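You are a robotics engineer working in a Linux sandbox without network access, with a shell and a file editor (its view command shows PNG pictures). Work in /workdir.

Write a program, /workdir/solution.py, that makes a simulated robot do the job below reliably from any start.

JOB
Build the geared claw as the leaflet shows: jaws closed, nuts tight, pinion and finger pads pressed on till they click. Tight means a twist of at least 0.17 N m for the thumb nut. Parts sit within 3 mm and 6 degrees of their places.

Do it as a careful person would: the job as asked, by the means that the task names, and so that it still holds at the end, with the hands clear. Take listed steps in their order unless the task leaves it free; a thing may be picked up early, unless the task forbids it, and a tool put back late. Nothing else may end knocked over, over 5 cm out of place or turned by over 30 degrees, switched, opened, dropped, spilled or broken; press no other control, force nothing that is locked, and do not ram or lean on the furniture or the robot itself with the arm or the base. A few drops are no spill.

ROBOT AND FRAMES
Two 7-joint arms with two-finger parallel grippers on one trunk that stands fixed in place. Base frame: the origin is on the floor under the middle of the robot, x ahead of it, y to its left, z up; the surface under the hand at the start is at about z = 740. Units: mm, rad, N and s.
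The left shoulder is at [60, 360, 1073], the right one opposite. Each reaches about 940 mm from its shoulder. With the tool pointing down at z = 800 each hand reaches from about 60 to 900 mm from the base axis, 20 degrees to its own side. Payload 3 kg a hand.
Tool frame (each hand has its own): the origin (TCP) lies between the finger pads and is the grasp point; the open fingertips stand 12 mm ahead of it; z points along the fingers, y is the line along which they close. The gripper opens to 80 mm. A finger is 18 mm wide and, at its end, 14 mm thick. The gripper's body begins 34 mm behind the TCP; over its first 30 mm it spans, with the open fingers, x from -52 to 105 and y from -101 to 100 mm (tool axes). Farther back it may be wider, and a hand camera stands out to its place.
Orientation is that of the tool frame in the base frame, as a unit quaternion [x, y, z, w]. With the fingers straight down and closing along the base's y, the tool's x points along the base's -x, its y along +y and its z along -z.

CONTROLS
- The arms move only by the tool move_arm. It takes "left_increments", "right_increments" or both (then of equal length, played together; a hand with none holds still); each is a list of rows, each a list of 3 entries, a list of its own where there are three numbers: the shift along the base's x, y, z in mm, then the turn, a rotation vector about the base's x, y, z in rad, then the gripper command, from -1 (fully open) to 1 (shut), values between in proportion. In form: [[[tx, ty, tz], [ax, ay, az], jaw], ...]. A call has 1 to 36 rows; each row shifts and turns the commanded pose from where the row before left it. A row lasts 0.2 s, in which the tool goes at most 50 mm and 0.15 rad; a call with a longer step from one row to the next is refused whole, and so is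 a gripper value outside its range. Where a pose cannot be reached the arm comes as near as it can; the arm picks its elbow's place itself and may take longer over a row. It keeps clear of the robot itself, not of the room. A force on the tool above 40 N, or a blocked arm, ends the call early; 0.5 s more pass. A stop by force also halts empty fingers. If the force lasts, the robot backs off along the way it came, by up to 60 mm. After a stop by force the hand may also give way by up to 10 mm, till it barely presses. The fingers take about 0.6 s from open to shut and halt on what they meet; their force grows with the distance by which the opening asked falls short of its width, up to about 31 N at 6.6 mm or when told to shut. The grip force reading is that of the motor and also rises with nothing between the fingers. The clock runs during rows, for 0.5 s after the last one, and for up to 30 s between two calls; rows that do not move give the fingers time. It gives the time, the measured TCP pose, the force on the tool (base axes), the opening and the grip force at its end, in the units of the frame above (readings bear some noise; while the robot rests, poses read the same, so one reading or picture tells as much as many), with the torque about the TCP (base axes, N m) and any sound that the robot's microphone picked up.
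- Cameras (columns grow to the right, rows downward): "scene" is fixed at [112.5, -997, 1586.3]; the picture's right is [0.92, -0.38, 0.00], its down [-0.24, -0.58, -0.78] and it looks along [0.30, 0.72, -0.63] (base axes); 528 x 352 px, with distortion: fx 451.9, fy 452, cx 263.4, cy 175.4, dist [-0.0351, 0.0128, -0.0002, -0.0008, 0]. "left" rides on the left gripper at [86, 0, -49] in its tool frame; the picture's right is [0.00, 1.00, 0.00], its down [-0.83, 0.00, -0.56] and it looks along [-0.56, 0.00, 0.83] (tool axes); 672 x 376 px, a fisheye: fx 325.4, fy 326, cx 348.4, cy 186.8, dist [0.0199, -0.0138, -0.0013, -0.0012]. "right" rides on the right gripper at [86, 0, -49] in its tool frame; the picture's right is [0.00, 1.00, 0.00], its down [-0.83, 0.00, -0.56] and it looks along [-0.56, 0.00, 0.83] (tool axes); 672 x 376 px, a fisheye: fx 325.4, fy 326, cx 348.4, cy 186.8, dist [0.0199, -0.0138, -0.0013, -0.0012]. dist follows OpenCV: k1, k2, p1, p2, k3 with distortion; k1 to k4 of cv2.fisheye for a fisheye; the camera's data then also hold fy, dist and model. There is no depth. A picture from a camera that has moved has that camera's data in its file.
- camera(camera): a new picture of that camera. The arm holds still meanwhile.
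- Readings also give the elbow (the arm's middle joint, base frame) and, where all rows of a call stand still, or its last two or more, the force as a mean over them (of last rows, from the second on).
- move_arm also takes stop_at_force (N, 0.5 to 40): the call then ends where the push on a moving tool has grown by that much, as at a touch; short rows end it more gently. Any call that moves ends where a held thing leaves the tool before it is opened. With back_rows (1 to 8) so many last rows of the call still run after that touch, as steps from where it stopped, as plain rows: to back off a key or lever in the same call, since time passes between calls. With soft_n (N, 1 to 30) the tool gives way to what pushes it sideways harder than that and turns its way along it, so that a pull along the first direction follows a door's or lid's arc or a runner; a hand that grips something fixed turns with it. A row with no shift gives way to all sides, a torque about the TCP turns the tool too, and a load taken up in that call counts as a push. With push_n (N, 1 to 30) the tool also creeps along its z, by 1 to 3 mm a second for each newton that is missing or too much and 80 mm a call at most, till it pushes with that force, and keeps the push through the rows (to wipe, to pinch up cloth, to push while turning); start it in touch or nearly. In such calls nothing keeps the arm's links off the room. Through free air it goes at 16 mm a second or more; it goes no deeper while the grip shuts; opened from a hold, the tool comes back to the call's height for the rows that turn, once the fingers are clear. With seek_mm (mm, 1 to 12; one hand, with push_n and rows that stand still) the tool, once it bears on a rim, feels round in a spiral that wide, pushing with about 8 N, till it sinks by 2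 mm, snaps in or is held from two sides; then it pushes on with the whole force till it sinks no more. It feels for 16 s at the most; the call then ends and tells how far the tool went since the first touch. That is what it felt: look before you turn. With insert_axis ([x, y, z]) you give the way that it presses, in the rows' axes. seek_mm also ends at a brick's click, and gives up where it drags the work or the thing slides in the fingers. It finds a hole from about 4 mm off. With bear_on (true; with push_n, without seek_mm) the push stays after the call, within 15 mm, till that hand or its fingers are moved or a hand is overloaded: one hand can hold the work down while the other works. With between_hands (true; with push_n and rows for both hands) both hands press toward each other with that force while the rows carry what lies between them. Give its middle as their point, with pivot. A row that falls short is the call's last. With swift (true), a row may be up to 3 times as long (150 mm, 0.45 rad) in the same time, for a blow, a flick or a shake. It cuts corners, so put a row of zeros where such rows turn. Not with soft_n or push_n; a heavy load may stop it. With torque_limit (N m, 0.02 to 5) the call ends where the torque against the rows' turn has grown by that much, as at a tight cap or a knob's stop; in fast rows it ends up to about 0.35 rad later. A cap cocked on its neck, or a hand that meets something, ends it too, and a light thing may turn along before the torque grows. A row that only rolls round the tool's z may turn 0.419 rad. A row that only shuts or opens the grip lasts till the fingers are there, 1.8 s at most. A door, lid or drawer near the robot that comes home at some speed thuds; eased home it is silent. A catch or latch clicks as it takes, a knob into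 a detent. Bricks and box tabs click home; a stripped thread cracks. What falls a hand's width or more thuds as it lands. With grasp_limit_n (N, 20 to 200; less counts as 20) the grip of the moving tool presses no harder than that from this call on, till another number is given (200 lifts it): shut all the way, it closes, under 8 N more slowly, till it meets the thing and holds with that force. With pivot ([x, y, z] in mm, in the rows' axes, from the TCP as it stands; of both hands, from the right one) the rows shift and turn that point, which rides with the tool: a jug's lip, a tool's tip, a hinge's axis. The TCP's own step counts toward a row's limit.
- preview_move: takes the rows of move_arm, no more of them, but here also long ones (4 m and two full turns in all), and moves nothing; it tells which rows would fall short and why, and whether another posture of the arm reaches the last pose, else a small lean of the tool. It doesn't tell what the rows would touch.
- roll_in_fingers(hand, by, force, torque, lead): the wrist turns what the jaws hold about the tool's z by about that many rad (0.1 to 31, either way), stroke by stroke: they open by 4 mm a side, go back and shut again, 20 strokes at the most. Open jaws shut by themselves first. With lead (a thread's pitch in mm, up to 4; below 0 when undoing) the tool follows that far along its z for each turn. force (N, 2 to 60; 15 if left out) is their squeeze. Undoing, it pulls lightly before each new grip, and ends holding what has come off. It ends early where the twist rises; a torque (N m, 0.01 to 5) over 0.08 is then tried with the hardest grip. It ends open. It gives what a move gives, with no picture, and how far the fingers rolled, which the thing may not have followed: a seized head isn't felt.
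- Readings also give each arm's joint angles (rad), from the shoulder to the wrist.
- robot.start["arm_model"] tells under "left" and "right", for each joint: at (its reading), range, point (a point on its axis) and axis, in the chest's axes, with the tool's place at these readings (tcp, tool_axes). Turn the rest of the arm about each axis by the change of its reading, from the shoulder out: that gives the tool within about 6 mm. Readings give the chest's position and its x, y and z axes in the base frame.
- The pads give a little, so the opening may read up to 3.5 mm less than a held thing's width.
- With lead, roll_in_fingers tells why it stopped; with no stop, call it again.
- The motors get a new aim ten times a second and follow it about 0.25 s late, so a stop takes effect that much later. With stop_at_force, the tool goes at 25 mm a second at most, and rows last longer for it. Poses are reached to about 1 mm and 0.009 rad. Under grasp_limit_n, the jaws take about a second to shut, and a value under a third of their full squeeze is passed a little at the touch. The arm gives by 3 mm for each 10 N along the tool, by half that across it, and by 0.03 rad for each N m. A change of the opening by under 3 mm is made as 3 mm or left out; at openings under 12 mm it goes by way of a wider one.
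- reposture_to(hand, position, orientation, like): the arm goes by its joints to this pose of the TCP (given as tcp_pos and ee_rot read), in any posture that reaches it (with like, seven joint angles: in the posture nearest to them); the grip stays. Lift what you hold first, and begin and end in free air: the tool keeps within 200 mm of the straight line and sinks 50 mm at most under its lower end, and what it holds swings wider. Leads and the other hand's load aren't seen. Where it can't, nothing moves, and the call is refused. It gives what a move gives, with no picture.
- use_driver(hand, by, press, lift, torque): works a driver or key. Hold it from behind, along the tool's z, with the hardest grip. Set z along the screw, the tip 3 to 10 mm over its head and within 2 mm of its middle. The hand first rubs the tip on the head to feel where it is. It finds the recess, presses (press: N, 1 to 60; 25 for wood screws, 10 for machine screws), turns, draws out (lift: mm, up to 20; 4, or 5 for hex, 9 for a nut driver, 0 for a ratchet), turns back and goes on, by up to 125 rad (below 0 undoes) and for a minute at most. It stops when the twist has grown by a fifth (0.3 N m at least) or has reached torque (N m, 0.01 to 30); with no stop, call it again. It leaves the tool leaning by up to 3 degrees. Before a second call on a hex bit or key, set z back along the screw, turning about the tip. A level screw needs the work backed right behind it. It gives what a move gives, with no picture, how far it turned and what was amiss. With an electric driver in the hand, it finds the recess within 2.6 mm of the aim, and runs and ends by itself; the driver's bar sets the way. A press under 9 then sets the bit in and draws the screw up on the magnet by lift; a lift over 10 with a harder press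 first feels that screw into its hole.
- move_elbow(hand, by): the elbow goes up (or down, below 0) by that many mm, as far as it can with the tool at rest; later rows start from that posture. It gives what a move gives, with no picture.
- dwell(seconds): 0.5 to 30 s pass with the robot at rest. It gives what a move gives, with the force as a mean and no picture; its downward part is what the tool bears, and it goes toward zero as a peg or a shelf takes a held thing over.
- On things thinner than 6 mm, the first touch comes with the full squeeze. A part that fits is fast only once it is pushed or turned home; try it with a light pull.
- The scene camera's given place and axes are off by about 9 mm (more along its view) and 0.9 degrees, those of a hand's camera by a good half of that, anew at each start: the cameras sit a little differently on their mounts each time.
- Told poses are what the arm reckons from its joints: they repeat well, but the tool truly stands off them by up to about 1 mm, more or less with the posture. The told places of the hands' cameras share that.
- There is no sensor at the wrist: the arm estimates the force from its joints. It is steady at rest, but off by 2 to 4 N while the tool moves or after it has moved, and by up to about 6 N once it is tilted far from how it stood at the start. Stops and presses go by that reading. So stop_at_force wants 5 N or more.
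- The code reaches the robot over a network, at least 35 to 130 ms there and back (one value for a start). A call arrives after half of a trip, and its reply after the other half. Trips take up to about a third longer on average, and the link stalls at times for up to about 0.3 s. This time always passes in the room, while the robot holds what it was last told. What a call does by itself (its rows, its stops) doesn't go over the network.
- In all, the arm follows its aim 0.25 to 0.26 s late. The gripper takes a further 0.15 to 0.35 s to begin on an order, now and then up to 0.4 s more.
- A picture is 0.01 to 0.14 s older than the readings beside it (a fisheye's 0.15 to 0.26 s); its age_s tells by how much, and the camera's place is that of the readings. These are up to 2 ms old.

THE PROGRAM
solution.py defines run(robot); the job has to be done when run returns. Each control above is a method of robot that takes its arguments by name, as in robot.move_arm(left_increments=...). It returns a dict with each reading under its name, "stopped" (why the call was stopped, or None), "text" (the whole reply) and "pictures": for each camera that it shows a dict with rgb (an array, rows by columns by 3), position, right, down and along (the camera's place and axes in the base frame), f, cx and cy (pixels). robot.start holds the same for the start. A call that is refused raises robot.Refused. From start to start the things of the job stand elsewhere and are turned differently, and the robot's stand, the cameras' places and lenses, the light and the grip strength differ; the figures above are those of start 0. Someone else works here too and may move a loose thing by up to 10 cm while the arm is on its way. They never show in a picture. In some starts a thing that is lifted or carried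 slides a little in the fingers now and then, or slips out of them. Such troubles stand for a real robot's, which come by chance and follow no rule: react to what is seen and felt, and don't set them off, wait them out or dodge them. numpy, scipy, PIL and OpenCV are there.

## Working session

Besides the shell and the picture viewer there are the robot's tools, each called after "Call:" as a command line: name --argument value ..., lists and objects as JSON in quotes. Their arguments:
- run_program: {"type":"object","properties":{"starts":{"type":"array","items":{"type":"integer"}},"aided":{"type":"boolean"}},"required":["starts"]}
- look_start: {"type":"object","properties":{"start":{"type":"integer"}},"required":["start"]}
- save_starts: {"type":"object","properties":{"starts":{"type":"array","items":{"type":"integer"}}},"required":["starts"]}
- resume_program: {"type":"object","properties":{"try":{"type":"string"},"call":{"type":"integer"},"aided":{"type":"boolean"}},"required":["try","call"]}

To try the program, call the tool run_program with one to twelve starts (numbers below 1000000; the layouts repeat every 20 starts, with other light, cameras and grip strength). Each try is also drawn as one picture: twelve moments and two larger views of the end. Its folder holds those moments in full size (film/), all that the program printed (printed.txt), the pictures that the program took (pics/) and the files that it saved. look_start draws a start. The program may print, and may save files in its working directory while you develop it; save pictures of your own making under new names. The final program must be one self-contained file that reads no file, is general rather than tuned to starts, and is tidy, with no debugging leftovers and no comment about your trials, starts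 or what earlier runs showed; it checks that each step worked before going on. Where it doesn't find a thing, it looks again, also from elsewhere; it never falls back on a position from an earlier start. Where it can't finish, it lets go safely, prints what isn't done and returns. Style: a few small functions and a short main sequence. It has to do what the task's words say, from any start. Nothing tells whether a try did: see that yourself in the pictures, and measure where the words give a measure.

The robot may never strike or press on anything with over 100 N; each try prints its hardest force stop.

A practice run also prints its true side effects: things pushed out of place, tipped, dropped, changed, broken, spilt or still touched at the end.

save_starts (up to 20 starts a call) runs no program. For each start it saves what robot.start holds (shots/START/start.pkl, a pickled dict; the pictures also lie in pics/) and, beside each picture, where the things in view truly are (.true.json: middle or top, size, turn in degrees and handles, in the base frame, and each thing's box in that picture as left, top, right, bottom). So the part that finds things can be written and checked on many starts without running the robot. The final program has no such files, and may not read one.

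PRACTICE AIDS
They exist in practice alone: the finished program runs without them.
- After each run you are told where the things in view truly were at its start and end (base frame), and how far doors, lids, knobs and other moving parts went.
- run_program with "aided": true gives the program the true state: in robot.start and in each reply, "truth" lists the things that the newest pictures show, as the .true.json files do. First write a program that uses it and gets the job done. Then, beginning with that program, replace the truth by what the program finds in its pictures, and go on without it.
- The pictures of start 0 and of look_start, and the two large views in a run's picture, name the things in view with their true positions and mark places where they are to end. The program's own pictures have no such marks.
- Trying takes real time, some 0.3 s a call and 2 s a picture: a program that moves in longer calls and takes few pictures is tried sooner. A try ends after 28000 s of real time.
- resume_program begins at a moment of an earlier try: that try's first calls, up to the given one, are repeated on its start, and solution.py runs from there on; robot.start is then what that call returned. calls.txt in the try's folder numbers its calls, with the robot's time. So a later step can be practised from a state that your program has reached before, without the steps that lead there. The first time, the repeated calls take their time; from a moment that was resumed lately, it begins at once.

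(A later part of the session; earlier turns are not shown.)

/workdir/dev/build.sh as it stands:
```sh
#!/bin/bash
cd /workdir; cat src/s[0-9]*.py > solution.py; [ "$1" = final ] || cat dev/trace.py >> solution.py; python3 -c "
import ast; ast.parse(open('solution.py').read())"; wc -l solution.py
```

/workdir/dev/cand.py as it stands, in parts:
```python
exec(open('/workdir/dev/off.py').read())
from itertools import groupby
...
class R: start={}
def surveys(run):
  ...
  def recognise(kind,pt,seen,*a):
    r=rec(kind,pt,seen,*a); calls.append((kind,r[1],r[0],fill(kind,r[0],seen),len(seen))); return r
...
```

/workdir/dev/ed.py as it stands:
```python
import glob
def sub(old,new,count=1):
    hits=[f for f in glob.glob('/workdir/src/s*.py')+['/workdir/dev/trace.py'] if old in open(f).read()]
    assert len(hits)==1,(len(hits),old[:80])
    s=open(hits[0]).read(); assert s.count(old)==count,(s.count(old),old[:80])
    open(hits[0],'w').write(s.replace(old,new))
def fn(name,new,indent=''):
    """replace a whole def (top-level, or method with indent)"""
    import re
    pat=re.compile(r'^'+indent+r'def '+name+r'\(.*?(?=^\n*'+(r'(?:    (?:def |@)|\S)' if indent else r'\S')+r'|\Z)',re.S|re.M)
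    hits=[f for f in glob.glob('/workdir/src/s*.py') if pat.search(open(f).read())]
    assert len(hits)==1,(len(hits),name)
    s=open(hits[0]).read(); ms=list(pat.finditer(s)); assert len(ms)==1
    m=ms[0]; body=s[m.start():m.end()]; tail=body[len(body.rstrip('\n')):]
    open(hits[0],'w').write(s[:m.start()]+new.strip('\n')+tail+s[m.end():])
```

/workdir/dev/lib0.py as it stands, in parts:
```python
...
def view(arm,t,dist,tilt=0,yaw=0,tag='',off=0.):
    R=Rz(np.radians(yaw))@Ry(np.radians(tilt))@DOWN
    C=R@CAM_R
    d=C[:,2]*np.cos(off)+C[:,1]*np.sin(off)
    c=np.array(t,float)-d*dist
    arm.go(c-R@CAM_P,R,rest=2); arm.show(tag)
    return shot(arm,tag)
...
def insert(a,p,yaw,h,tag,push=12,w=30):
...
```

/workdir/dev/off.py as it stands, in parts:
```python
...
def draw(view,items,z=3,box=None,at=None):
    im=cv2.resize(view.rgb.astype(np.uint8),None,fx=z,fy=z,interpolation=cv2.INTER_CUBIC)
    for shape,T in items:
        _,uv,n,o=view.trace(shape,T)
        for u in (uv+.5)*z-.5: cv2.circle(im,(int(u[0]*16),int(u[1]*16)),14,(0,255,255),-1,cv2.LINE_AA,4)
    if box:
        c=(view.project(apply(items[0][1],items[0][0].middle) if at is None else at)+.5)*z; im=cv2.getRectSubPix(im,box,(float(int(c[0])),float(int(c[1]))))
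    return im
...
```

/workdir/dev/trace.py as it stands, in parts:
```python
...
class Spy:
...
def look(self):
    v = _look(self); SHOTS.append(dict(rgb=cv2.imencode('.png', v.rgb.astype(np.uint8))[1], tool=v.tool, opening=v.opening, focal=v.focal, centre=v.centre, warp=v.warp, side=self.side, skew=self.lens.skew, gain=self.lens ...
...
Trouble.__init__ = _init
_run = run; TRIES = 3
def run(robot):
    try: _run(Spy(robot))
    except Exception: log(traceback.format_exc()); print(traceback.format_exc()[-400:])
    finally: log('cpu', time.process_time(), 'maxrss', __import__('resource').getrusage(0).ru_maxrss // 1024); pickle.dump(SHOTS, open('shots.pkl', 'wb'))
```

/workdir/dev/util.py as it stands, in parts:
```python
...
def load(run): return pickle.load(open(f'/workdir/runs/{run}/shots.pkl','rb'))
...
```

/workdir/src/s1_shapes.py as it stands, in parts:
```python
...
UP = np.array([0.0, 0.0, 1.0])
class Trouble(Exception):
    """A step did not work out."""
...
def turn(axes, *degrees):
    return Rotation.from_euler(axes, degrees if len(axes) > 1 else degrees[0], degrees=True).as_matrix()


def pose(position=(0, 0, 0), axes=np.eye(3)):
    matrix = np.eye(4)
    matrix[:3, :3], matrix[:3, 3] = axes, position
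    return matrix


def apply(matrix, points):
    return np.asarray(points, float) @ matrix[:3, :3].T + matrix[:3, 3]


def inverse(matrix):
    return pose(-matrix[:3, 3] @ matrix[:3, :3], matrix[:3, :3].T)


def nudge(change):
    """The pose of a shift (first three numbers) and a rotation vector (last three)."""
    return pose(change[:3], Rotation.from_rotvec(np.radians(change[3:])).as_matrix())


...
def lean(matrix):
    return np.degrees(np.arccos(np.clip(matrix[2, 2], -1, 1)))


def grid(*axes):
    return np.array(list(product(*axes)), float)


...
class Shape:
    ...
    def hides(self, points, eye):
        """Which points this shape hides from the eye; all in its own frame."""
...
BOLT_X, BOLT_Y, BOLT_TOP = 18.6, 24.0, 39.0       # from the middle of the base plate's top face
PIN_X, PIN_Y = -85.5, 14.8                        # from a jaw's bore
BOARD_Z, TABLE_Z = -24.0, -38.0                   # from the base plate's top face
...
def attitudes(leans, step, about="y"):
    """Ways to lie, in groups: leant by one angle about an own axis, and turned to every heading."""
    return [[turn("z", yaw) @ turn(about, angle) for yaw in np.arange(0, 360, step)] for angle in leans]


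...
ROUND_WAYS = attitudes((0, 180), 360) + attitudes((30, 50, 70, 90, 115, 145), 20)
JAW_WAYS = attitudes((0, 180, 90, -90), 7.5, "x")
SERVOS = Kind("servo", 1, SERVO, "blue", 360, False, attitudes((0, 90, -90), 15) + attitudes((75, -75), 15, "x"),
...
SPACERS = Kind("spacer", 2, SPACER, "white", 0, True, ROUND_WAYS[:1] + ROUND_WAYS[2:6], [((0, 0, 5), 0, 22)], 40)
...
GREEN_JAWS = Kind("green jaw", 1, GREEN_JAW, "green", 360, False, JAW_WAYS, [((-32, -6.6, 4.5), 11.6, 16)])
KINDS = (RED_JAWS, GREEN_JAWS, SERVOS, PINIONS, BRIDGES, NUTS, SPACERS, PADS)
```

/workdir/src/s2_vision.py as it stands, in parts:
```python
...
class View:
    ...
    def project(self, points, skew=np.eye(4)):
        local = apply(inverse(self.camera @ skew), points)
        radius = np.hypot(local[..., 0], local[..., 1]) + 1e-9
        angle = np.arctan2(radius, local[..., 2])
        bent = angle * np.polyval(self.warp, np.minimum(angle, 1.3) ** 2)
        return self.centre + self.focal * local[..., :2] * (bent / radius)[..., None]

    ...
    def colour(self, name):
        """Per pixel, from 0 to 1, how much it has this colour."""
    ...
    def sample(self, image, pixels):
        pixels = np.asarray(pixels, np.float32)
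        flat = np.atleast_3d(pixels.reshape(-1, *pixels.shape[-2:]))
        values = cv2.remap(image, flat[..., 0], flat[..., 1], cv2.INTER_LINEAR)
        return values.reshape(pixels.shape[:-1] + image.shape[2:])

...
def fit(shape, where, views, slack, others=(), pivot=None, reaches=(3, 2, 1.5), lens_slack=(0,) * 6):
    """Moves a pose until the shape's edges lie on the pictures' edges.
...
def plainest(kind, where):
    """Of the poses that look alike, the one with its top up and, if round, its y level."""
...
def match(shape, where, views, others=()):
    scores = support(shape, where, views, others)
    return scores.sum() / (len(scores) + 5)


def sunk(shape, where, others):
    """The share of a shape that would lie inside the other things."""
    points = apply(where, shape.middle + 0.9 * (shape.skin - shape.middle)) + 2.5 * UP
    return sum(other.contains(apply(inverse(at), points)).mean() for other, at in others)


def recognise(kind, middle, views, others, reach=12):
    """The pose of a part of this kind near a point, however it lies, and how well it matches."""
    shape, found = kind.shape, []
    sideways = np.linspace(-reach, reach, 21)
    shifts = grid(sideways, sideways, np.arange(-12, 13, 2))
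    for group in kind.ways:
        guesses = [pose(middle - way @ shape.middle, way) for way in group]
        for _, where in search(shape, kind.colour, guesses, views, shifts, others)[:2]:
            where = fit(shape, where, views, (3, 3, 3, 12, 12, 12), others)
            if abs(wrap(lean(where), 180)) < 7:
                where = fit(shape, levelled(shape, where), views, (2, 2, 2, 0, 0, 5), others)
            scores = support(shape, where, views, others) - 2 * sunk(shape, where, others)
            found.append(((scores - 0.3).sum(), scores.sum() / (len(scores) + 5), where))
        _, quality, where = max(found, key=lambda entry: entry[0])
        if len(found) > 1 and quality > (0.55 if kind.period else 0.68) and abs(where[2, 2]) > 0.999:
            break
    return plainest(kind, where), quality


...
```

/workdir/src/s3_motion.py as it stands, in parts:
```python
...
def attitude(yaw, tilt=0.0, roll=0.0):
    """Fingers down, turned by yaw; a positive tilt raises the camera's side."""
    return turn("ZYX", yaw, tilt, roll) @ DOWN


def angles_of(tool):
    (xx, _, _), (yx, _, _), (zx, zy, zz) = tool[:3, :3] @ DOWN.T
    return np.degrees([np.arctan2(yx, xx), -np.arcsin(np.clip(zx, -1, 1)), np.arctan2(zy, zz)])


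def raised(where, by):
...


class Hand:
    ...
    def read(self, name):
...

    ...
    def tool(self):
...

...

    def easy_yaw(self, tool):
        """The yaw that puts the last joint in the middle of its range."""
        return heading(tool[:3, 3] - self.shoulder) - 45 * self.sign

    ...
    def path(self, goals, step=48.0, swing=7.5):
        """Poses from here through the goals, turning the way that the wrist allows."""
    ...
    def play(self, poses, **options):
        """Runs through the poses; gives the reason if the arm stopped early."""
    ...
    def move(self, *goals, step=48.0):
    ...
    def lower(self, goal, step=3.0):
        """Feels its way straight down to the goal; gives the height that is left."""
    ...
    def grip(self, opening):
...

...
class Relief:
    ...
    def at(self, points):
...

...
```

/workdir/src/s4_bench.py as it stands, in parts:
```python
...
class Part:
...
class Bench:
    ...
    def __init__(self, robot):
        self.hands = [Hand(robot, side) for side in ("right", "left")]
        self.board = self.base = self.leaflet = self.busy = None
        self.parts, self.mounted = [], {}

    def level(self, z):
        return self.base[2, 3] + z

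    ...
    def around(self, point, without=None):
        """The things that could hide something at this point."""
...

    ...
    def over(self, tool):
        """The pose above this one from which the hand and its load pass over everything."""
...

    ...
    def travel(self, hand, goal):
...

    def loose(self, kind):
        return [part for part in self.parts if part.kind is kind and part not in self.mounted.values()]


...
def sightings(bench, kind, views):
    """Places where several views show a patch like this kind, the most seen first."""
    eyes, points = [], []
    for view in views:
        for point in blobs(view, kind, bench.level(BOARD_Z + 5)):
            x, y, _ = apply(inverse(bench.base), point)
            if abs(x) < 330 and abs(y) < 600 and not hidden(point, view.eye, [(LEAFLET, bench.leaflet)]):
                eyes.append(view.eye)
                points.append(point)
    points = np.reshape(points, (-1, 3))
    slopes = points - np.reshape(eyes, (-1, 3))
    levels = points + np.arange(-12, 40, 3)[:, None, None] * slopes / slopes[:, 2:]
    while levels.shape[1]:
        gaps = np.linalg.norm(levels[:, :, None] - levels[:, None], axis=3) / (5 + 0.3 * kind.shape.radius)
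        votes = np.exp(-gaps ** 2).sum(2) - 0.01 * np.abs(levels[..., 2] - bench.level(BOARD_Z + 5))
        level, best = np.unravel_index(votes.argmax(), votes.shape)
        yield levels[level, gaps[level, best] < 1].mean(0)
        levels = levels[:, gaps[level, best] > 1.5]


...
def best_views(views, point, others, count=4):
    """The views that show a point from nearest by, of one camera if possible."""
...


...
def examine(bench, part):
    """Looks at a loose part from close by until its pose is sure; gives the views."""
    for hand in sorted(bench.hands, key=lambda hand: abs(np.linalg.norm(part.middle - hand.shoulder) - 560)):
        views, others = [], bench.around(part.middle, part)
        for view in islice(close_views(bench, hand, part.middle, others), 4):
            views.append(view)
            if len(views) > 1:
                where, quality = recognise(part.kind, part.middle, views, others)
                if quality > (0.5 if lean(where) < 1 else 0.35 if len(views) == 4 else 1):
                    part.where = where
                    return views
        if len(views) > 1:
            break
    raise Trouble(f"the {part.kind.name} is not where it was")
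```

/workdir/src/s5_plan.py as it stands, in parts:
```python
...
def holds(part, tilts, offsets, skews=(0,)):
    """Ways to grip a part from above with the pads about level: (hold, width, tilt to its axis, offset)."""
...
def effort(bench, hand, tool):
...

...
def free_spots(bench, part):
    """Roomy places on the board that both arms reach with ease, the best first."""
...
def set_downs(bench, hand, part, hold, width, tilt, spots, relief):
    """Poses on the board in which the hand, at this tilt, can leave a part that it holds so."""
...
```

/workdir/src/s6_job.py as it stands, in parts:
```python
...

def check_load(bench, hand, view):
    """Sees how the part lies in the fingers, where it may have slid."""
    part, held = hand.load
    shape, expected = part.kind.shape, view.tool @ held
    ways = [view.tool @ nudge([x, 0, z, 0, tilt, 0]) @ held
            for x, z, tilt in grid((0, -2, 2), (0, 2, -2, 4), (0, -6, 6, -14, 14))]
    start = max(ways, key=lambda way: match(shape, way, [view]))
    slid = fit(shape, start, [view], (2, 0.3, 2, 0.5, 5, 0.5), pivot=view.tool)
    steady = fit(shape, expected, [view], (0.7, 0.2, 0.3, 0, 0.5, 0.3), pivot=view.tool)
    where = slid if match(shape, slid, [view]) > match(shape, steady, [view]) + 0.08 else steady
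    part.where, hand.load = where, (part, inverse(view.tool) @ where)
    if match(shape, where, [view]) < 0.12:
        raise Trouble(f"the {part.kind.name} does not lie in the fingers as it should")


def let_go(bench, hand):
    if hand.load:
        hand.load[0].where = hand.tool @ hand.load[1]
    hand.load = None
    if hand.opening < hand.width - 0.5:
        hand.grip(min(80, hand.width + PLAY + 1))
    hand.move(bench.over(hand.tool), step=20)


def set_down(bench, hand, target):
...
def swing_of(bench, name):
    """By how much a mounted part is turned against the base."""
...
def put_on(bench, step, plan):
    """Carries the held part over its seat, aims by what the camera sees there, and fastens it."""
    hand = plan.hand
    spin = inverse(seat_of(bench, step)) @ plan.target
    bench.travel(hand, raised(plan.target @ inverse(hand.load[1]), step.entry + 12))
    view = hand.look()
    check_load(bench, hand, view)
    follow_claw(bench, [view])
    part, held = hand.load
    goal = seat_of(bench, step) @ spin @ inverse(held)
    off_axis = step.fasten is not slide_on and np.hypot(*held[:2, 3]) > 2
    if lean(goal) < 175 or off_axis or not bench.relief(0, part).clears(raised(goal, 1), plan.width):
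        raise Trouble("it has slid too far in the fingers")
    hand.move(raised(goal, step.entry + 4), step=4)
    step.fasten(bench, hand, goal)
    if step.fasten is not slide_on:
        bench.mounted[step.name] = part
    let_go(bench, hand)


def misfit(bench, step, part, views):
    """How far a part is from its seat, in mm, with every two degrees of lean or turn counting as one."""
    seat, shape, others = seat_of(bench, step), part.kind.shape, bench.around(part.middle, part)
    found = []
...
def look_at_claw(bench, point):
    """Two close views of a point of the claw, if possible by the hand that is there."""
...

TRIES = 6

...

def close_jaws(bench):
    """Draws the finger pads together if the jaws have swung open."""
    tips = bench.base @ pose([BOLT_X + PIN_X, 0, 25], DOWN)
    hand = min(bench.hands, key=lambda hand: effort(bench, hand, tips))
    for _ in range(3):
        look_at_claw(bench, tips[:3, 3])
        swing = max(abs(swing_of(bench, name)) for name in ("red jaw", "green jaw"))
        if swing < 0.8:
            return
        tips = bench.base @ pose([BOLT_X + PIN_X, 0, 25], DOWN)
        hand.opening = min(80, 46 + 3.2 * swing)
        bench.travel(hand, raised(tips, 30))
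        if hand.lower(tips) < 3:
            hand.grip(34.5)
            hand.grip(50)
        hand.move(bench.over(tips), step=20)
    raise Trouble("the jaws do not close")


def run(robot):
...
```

```bash
cd /workdir; cat > /tmp/e.py <<'EOF'
import sys; sys.path.insert(0,'/workdir/dev')
from ed import *
sub('JAW_WAYS = attitudes((0, 180, 90, -90), 7.5, "x")','JAW_WAYS = attitudes((0, -10, 10), 7.5) + attitudes((180, 90, -90), 7.5, "x")')
sub('''        self.parts, self.mounted = [], {}
''','''        self.parts, self.mounted = [], {}
        self.vain = []      # the kinds and places for which a close look found nothing
''')
sub('''    def loose(self, kind):''','''    def remoteness(self, points):
        """Nought on and beside the board, one at 400 mm further out."""
        beyond = np.abs(apply(inverse(self.board), points)[..., :2] + [30, 0]) - [200, 350]
        return np.maximum(beyond.max(-1), 0) / 400

    def loose(self, kind):''')
sub('''        votes = np.exp(-gaps ** 2).sum(2) - 0.01 * np.abs(levels[..., 2] - bench.level(BOARD_Z + 5))
''','''        odd = 0.01 * np.abs(levels[..., 2] - bench.level(BOARD_Z + 5)) + 5 * bench.remoteness(levels)
        votes = np.exp(-gaps ** 2).sum(2) - odd
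''')
fn('survey','''
def credit(bench, part, quality, views):
    """How much speaks for a find: its edges, its colour, its place, and no vain look there before."""
    shape = part.kind.shape
    inner = apply(part.where, np.vstack([(outer + 2 * mid) / 3 for outer, mid in zip(shape.corners, shape.centres)]))
    filled = np.mean([view.sample(view.colour(part.kind.colour), view.project(inner)).mean() for view in views])
    vain = sum(kind is part.kind and np.linalg.norm(point - part.middle) < 25 for kind, point in bench.vain)
    return quality + min(filled, 0.6) / 2 - bench.remoteness(part.middle) - 0.15 * vain


def survey(bench, views):
    """Finds all loose parts anew, trying first where they were."""
    before = {kind: [part.middle for part in bench.loose(kind)] for kind in KINDS}
    bench.parts = list(bench.mounted.values())
    relief = bench.relief(0)
    for kind in KINDS:
        wanted, found = kind.count - sum(part.kind is kind for part in bench.parts), []
        for point in chain(before[kind], islice(sightings(bench, kind, views), 10)):
            sure = [part for score, part in found if score > 0.68]
            if len(sure) >= wanted:
                break
            point[2] = max(point[2], min(relief.at(point), bench.level(0)) + 5)
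            others = bench.around(point)
            seen = best_views(views, point + 4 * UP, others)
            alike = [part for part in bench.parts + sure if part.kind.colour == kind.colour]
            if len(seen) > 1 and all(np.linalg.norm(part.middle - point) > 14 for part in alike):
                where, quality = recognise(kind, point, seen, others, 8 + 0.2 * kind.shape.radius)
                found.append((credit(bench, Part(kind, where), quality, seen), Part(kind, where)))
        for score, part in sorted(found, key=lambda entry: -entry[0]):
            alike = [other for other in bench.parts if other.kind is kind]
            apart = all(np.linalg.norm(other.middle - part.middle) > 12 for other in alike)
            if score > 0.3 and len(alike) < kind.count and apart:
                bench.parts.append(part)
''')
sub('''            break
    raise Trouble(f"the {part.kind.name} is not where it was")''','''            break
    bench.vain.append((part.kind, part.middle))
    raise Trouble(f"the {part.kind.name} is not where it was")''')
fn('check_load','''
def check_load(bench, hand, view):
    """Sees how the part lies in the fingers, along which it may have slid and between which it may have turned."""
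    part, held = hand.load
    shape, pads = part.kind.shape, view.tool @ pose([0, 0, 8])
    others = bench.around(view.tool[:3, 3], part)
    ways = [pads @ nudge([0, 0, z, 0, tilt, 0]) @ pose([0, 0, -8]) @ held
            for z, tilt in grid((0, 1.5, -1.5, 3, -3, 4.5), (0, -4, 4, -8, 8, -12, 12, -17, 17))]
    start = max(ways, key=lambda way: match(shape, way, [view], others))
    slid = fit(shape, start, [view], (0.3, 0.3, 2, 0.5, 3, 0.5), others, pads)
    steady = fit(shape, ways[0], [view], (0.7, 0.2, 0.3, 0, 0.5, 0.3), others, pads)
    quality, part.where = max((match(shape, slid, [view], others) - 0.08, slid),
                              (match(shape, steady, [view], others), steady), key=lambda entry: entry[0])
    hand.load = part, inverse(view.tool) @ part.where
    if quality < 0.12:
        raise Trouble(f"the {part.kind.name} does not lie in the fingers as it should")
''')
fn('recover','''
def put_away(bench, hand):
    """Sets what the hand holds down on a free spot, or failing that on whatever is below."""
    part, hold = hand.load[0], inverse(hand.load[1])
    hand.play(hand.path([bench.over(hand.tool)], 10))
    tilt = np.clip(angles_of(hold)[1], -30, 45) if hold[2, 2] < 0 else 0
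    spots = [spot + lift * UP for spot in islice(free_spots(bench, part), 8) for lift in (0, 2.5, 5)]
    for target in islice(set_downs(bench, hand, part, hold, hand.width, tilt, spots, bench.relief(4, part)), 3):
        with suppress(Trouble):
            return set_down(bench, hand, target)
        if not hand.holds():
            return
    hand.lower(raised(hand.tool, bench.level(TABLE_Z) - hand.tool[2, 3]), 5)


def recover(bench):
    """Frees both hands."""
    for hand in bench.hands:
        if hand.holds():
            put_away(bench, hand)
        with suppress(Trouble):
            let_go(bench, hand)
''')
sub('''    def easy_yaw(self, tool):''','''    def holds(self):
        return self.load is not None and self.width > 5

    def easy_yaw(self, tool):''')
sub('''    if hand.load:
        hand.load[0].where = hand.tool @ hand.load[1]
''','''    if hand.holds():
        hand.load[0].where = hand.tool @ hand.load[1]
''')
sub('''    if step.fasten is not slide_on:
        bench.mounted[step.name] = part
    let_go(bench, hand)
''','''    if step.fasten is not slide_on:
        bench.mounted[step.name] = part
    elif np.hypot(*held[:2, 3]) > 10:
        check_load(bench, hand, hand.look())
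        if lean(part.where) > 5:
            raise Trouble("it has caught and turned in the fingers")
    let_go(bench, hand)
''')
fn('close_jaws','''
def close_jaws(bench):
    """Draws the jaws' tips together, by their pins or pads, if they have swung open; tells if they are closed."""
    span = 2 * (BOLT_Y - PIN_Y) + (16.4 if "red finger pad" in bench.mounted else 4.4)
    for tolerance in (1.0, 1.3, 1.6):
        look_at_claw(bench, apply(bench.base, [BOLT_X + PIN_X / 2, 0, 25]))
        red, green = swing_of(bench, "red jaw"), swing_of(bench, "green jaw")
        if max(abs(red), abs(green), green - red) < tolerance:
            return True
        pinches = [bench.base @ pose([BOLT_X + PIN_X, 0, 33.5], attitude(yaw)) for yaw in (0, 180)]
        hand, tips = min(product(bench.hands, pinches), key=lambda choice: effort(bench, *choice))
        hand.opening = min(80, span + 14 + 3.2 * max(abs(red), abs(green)))
        bench.travel(hand, raised(tips, 25))
        if hand.lower(tips) < 3:
            hand.grip(span)
            hand.grip(span + 14)
        hand.move(bench.over(tips), step=20)
    return False
''')
sub('''        close_jaws(bench)
        print("The claw is built.")''','''        print("The claw is built." if close_jaws(bench) else "The claw is built, but its jaws do not close fully.")''')
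sub('TRIES = 6','TRIES = 8')
sub('TRIES = 3','TRIES = 5')
EOF
python3 /tmp/e.py; dev/build.sh; export OMP_NUM_THREADS=1 OPENBLAS_NUM_THREADS=1; python3 dev/cand.py 016_start42 016_start43 > /tmp/o1 2>&1 & python3 dev/cand.py 016_start50 016_start54 > /tmp/o2 2>&1; wait; cat /tmp/o1 /tmp/o2
```

```text
1477 solution.py
016_start42 13 55 red:0.63/0.85 gre:0.60/0.83 ser:0.57/0.39 pin:0.58/0.70 bri:0.41/0.76 thu:0.76/0.94 thu:0.30/0.52(t50>44) thu:0.36/0.81(t50>123) spa:0.77/0.78 spa:0.83/0.66 fin:0.77/1.00 fin:0.74/0.86 
    FALSE bri:0.31/0.39[-80  10] thu:0.33/0.16[  13 -460] thu:0.36/0.00[ 205 -456] thu:0.31/0.29[  22 -480] spa:-0.26/0.05[ 23 124] 
    MISS []
016_start42 691 10 pin:0.48/0.84 thu:0.47/0.92(t38>132) fin:0.79/1.00 fin:0.78/1.00 
    FALSE  
    MISS []
016_start43 14 78 red:0.63/0.82 gre:0.59/0.82 ser:0.56/0.38 pin:0.56/0.69 bri:0.62/0.39 thu:0.34/0.66(t90>51) thu:0.63/0.57(t43>41) thu:0.36/0.71(t90>93) spa:0.77/0.64 spa:0.76/0.58 fin:0.77/1.00 fin:0.76/1.00 
    FALSE bri:-0.91/0.00[-69 -13] thu:0.07/0.00[29 13] thu:0.49/0.18[ 197 -377] thu:0.39/0.12[ 202 -383] thu:0.27/0.42[ 339 -508] thu:0.28/0.17[  22 -442] thu:0.24/0.26[  41 -449] spa:-0.53/0.12[114  33] spa:-0.00/0.06[ 26 -24] spa:0.02/0.11[16 31] 
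    MISS []
016_start43 791 42 pin:0.46/0.78 thu:0.30/0.77(t90>87) thu:-0.29/0.75(t0>33) fin:0.77/1.00 fin:0.77/1.00 
    FALSE thu:-0.27/0.02[26 44] thu:-0.31/0.18[20  9] thu:0.21/0.00[-18  79] thu:0.44/0.20[ 197 -379] thu:0.31/0.23[ 188 -379] thu:0.37/0.08[ 212 -396] thu:0.28/0.21[  26 -449] 
    MISS []
016_start50 13 40 red:0.66/0.67 gre:0.61/0.68 ser:0.54/0.37 pin:0.49/0.69 bri:0.65/0.75 thu:0.54/0.78(t180>180) thu:0.73/0.39 spa:0.85/0.58 spa:0.84/0.56 fin:0.58/0.81 fin:0.63/0.80(t0>180) 
    FALSE  
    MISS []
016_start50 408 90 pin:0.41/0.79 bri:0.67/0.98 thu:0.58/0.81(t180>180) thu:0.74/0.35 fin:0.71/0.99(t0>9) fin:0.65/0.95 
    FALSE gre:0.38/0.52[-11 -38] pin:-0.07/0.24[-58  29] pin:0.01/0.15[-55 -31] bri:-0.02/0.22[-31 -15] bri:-0.06/0.28[41 56] bri:-0.61/0.66[ 75 -13] bri:-0.13/0.00[-16  41] 
    MISS ['green jaw[505.0, -97.0, 800.0]']
016_start54 13 36 red:0.65/0.83 gre:0.59/0.83 ser:0.51/0.34 pin:0.58/0.75 bri:0.63/0.94 thu:0.77/0.79 thu:0.58/0.93(t180>180) spa:0.83/0.55 spa:0.61/0.75(t55>48) fin:0.80/1.00 fin:0.73/0.93 
    FALSE spa:-0.22/0.25[-75 144] 
    MISS []
016_start54 330 46 red:0.64/0.84 gre:0.59/0.84 pin:0.51/0.75 bri:0.66/0.96(t0>7) thu:0.77/0.91 thu:0.62/0.93(t180>180) spa:-0.18/0.56 fin:0.82/1.00 fin:0.72/1.00(t0>58) 
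    FALSE spa:-0.31/0.87[-67  40] spa:-0.78/0.02[76 25] spa:0.00/0.00[ 9 64] spa:0.21/0.00[52 12] spa:0.21/0.00[ -20 -287] spa:-0.78/0.15[ 46 -72] 
    MISS ['nylon spacer[489.0, -45.0, 783.0]']
```

```bash
cd /workdir; cat > /tmp/b.py <<'EOF'
src=open('/workdir/dev/cand.py').read().split("if __name__")[0]; exec(src)
ims=[]
for run,kind,pt,T in (('016_start54',SPACERS,[489,-45,783.],pose([489,-45,778.])),('016_start50',GREEN_JAWS,[505,-97,800.],None)):
    b,V,truth,clock=list(islice(surveys(run),2))[1]; b.parts=list(b.mounted.values()); pt=np.array(pt); others=b.around(pt); seen=best_views(V,pt+4*UP,others)
    print([ (v.eye-pt).round() for v in seen]); print([p.round() for p in islice(sightings(b,kind,V),5)])
    W,q=recognise(kind,pt,seen,others,8+.2*kind.shape.radius); print(W[:3,3],lean(W),q,sunk(kind.shape,W,others),match(kind.shape,W,seen,others))
    if T is None:
        T=pose([538.6,-94.5,798.],turn('z',5)@turn('y',-10)); T=fit(kind.shape,T,seen,(3,3,3,12,12,12),others,reaches=(8,5,3,2))
    print('true',T[:3,3],lean(T),sunk(kind.shape,T,others),match(kind.shape,T,seen,others))
    ims.append(np.hstack([draw(v,[(kind.shape,W)],3,(400,400)) for v in seen]))
cv2.imwrite('v/a.png',np.vstack(ims)[...,::-1])
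EOF
python3 /tmp/b.py
```

```text
[]
[array([489.,   2., 785.]), array([488., -46., 785.]), array([ 510., -117.,  761.]), array([497.,  18., 797.]), array([409.,  33., 758.])]Traceback (most recent call last):
  File "/tmp/b.py", line 6, in <module>
    W,q=recognise(kind,pt,seen,others,8+.2*kind.shape.radius); print(W[:3,3],lean(W),q,sunk(kind.shape,W,others),match(kind.shape,W,seen,others))
        ~~~~~~~~~^^^^^^^^^^^^^^^^^^^^^^^^^^^^^^^^^^^^^^^^^^^^
  File "/workdir/src/s2_vision.py", line 258, in recognise
    where = fit(shape, where, views, (3, 3, 3, 12, 12, 12), others)
  File "/workdir/src/s2_vision.py", line 164, in fit
    values, lens, seat = np.zeros(loose.sum()), views[0].lens, views[0].lens.skew
                                                ~~~~~^^^
IndexError: list index out of range
```

View /workdir/v/a.png

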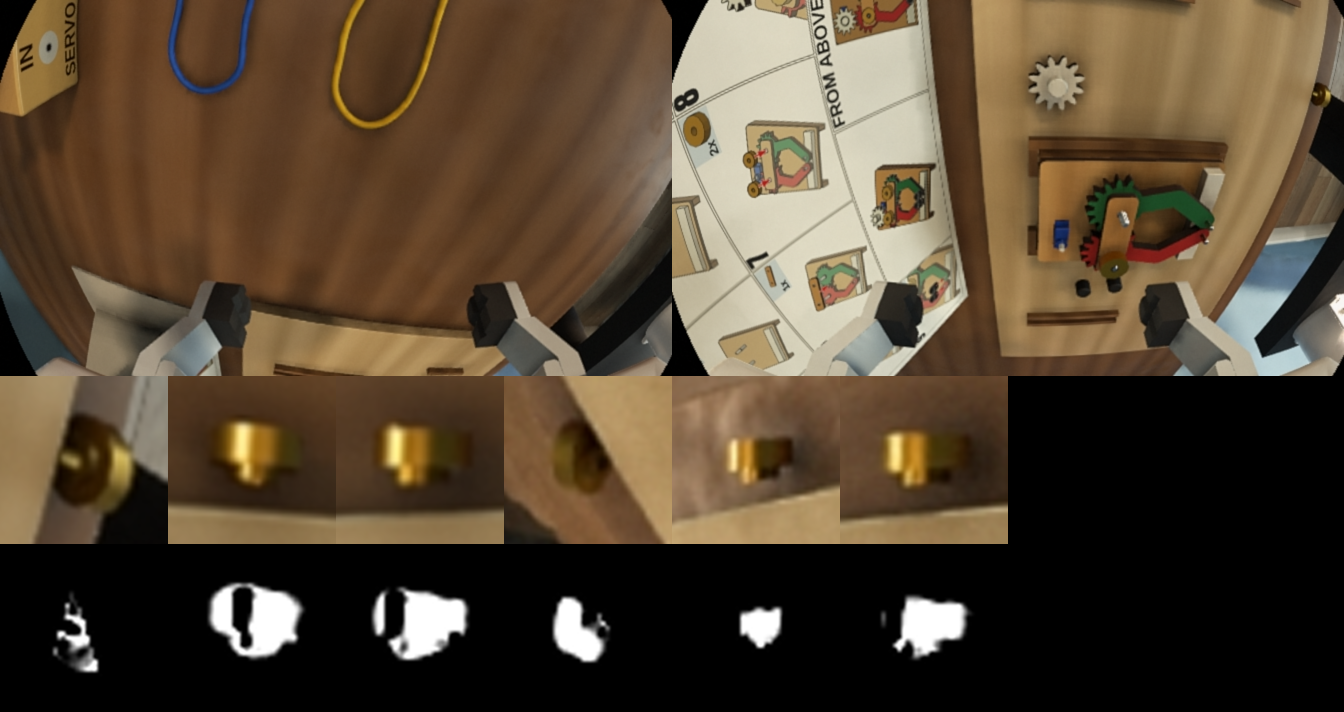

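```bash
cd /workdir; cat > /tmp/e.py <<'EOF'
import sys; sys.path.insert(0,'/workdir/dev')
from ed import *
fn('hidden','''
def hidden(point, eye, others):
    """Whether most of a small patch round the point is out of sight."""
    patch = point + grid((-6, 6), (-6, 6), [0])
    return any(shape.hides(apply(inverse(at), patch), apply(inverse(at), eye)).sum() > 2 for shape, at in others)
''')
EOF
python3 /tmp/e.py; python3 /tmp/b.py
```

```text
[array([-138.,   25.,  169.]), array([  69., -143.,  198.]), array([-115., -166.,  238.]), array([-201.,  -36.,  281.])]
[array([489.,   2., 785.]), array([488., -46., 785.]), array([ 510., -117.,  761.]), array([685.,  60., 761.]), array([497.,  18., 797.])]
[487.94 -45.77 777.59] 0.0002456332152971831 0.7482894158637393 0.0 0.7375151701975795
true [489. -45. 778.] 0.0 0.0 0.6097546425028096
[array([-105.,   22.,  154.]), array([101., 197., 184.]), array([-82., 212., 224.]), array([-168.,   82.,  267.])]
[array([506., -97., 797.])]
[539.15 -93.15 794.35] 9.081761758085946 0.49519680991352844 0.0 0.49519680991352844
true [538.64 -93.27 793.15] 10.263297465626339 0.0026109660574412533 0.631032776472067
```

View /workdir/v/a.png

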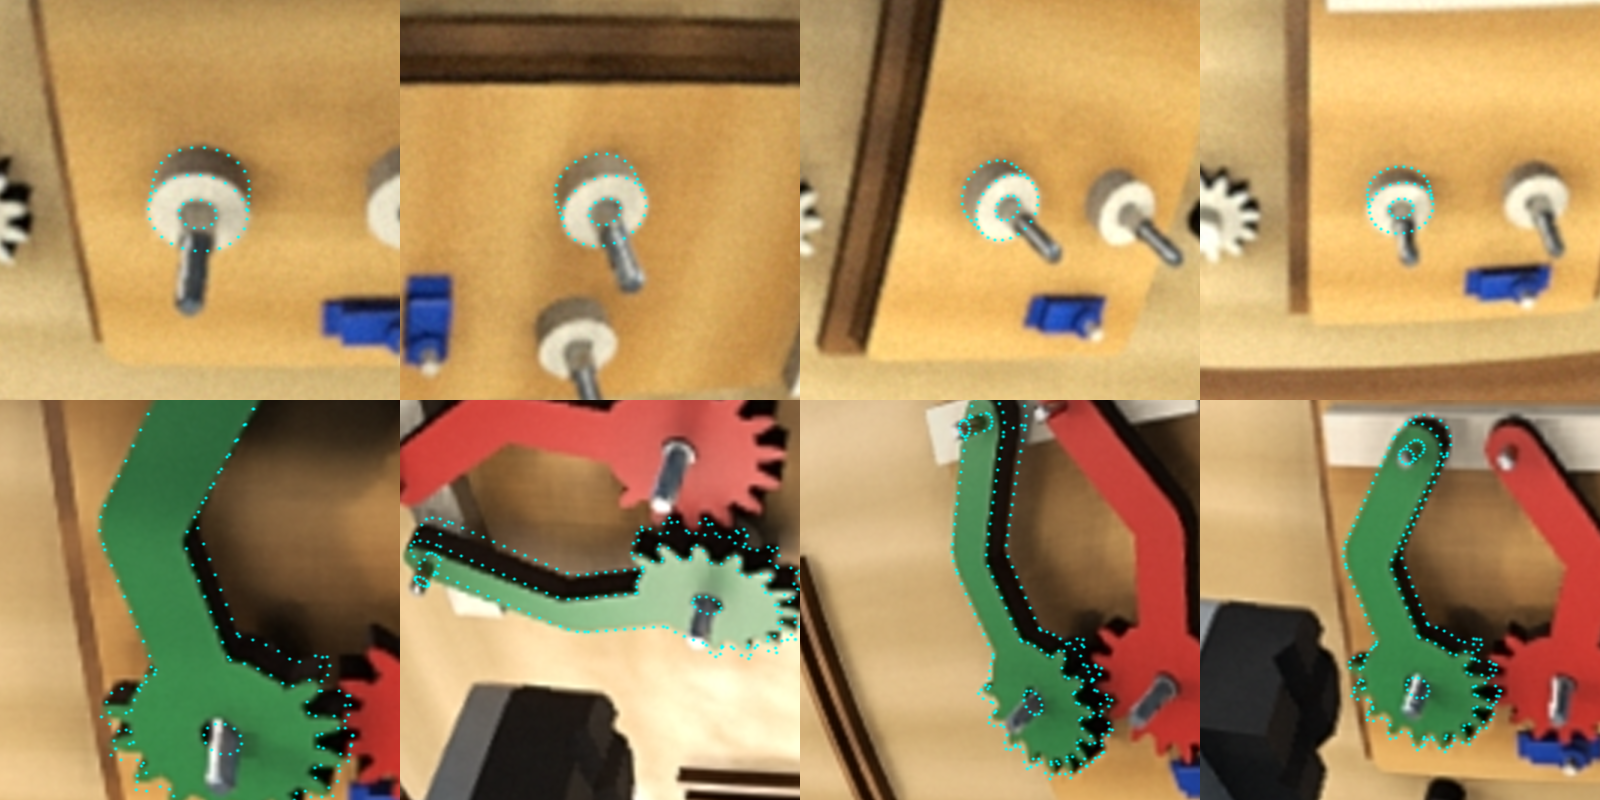

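```bash
cd /workdir; cat > /tmp/e.py <<'EOF'
import sys; sys.path.insert(0,'/workdir/dev')
from ed import *
sub('''            break
    return plainest(kind, where), quality''','''            break
    if abs(where[2, 2]) < 0.999:
        where = fit(shape, where, views, (3, 3, 3, 12, 12, 12), others, reaches=(4, 3, 2, 1.5))
    return plainest(kind, where), match(shape, where, views, others) - 2 * sunk(shape, where, others)''')
sub('''    try: _run(Spy(robot))''','''    import cProfile; P = cProfile.Profile(time.process_time)
    try: P.runcall(_run, Spy(robot)); P.dump_stats('prof')''')
EOF
python3 /tmp/e.py; dev/build.sh
```

```text
1482 solution.py
```

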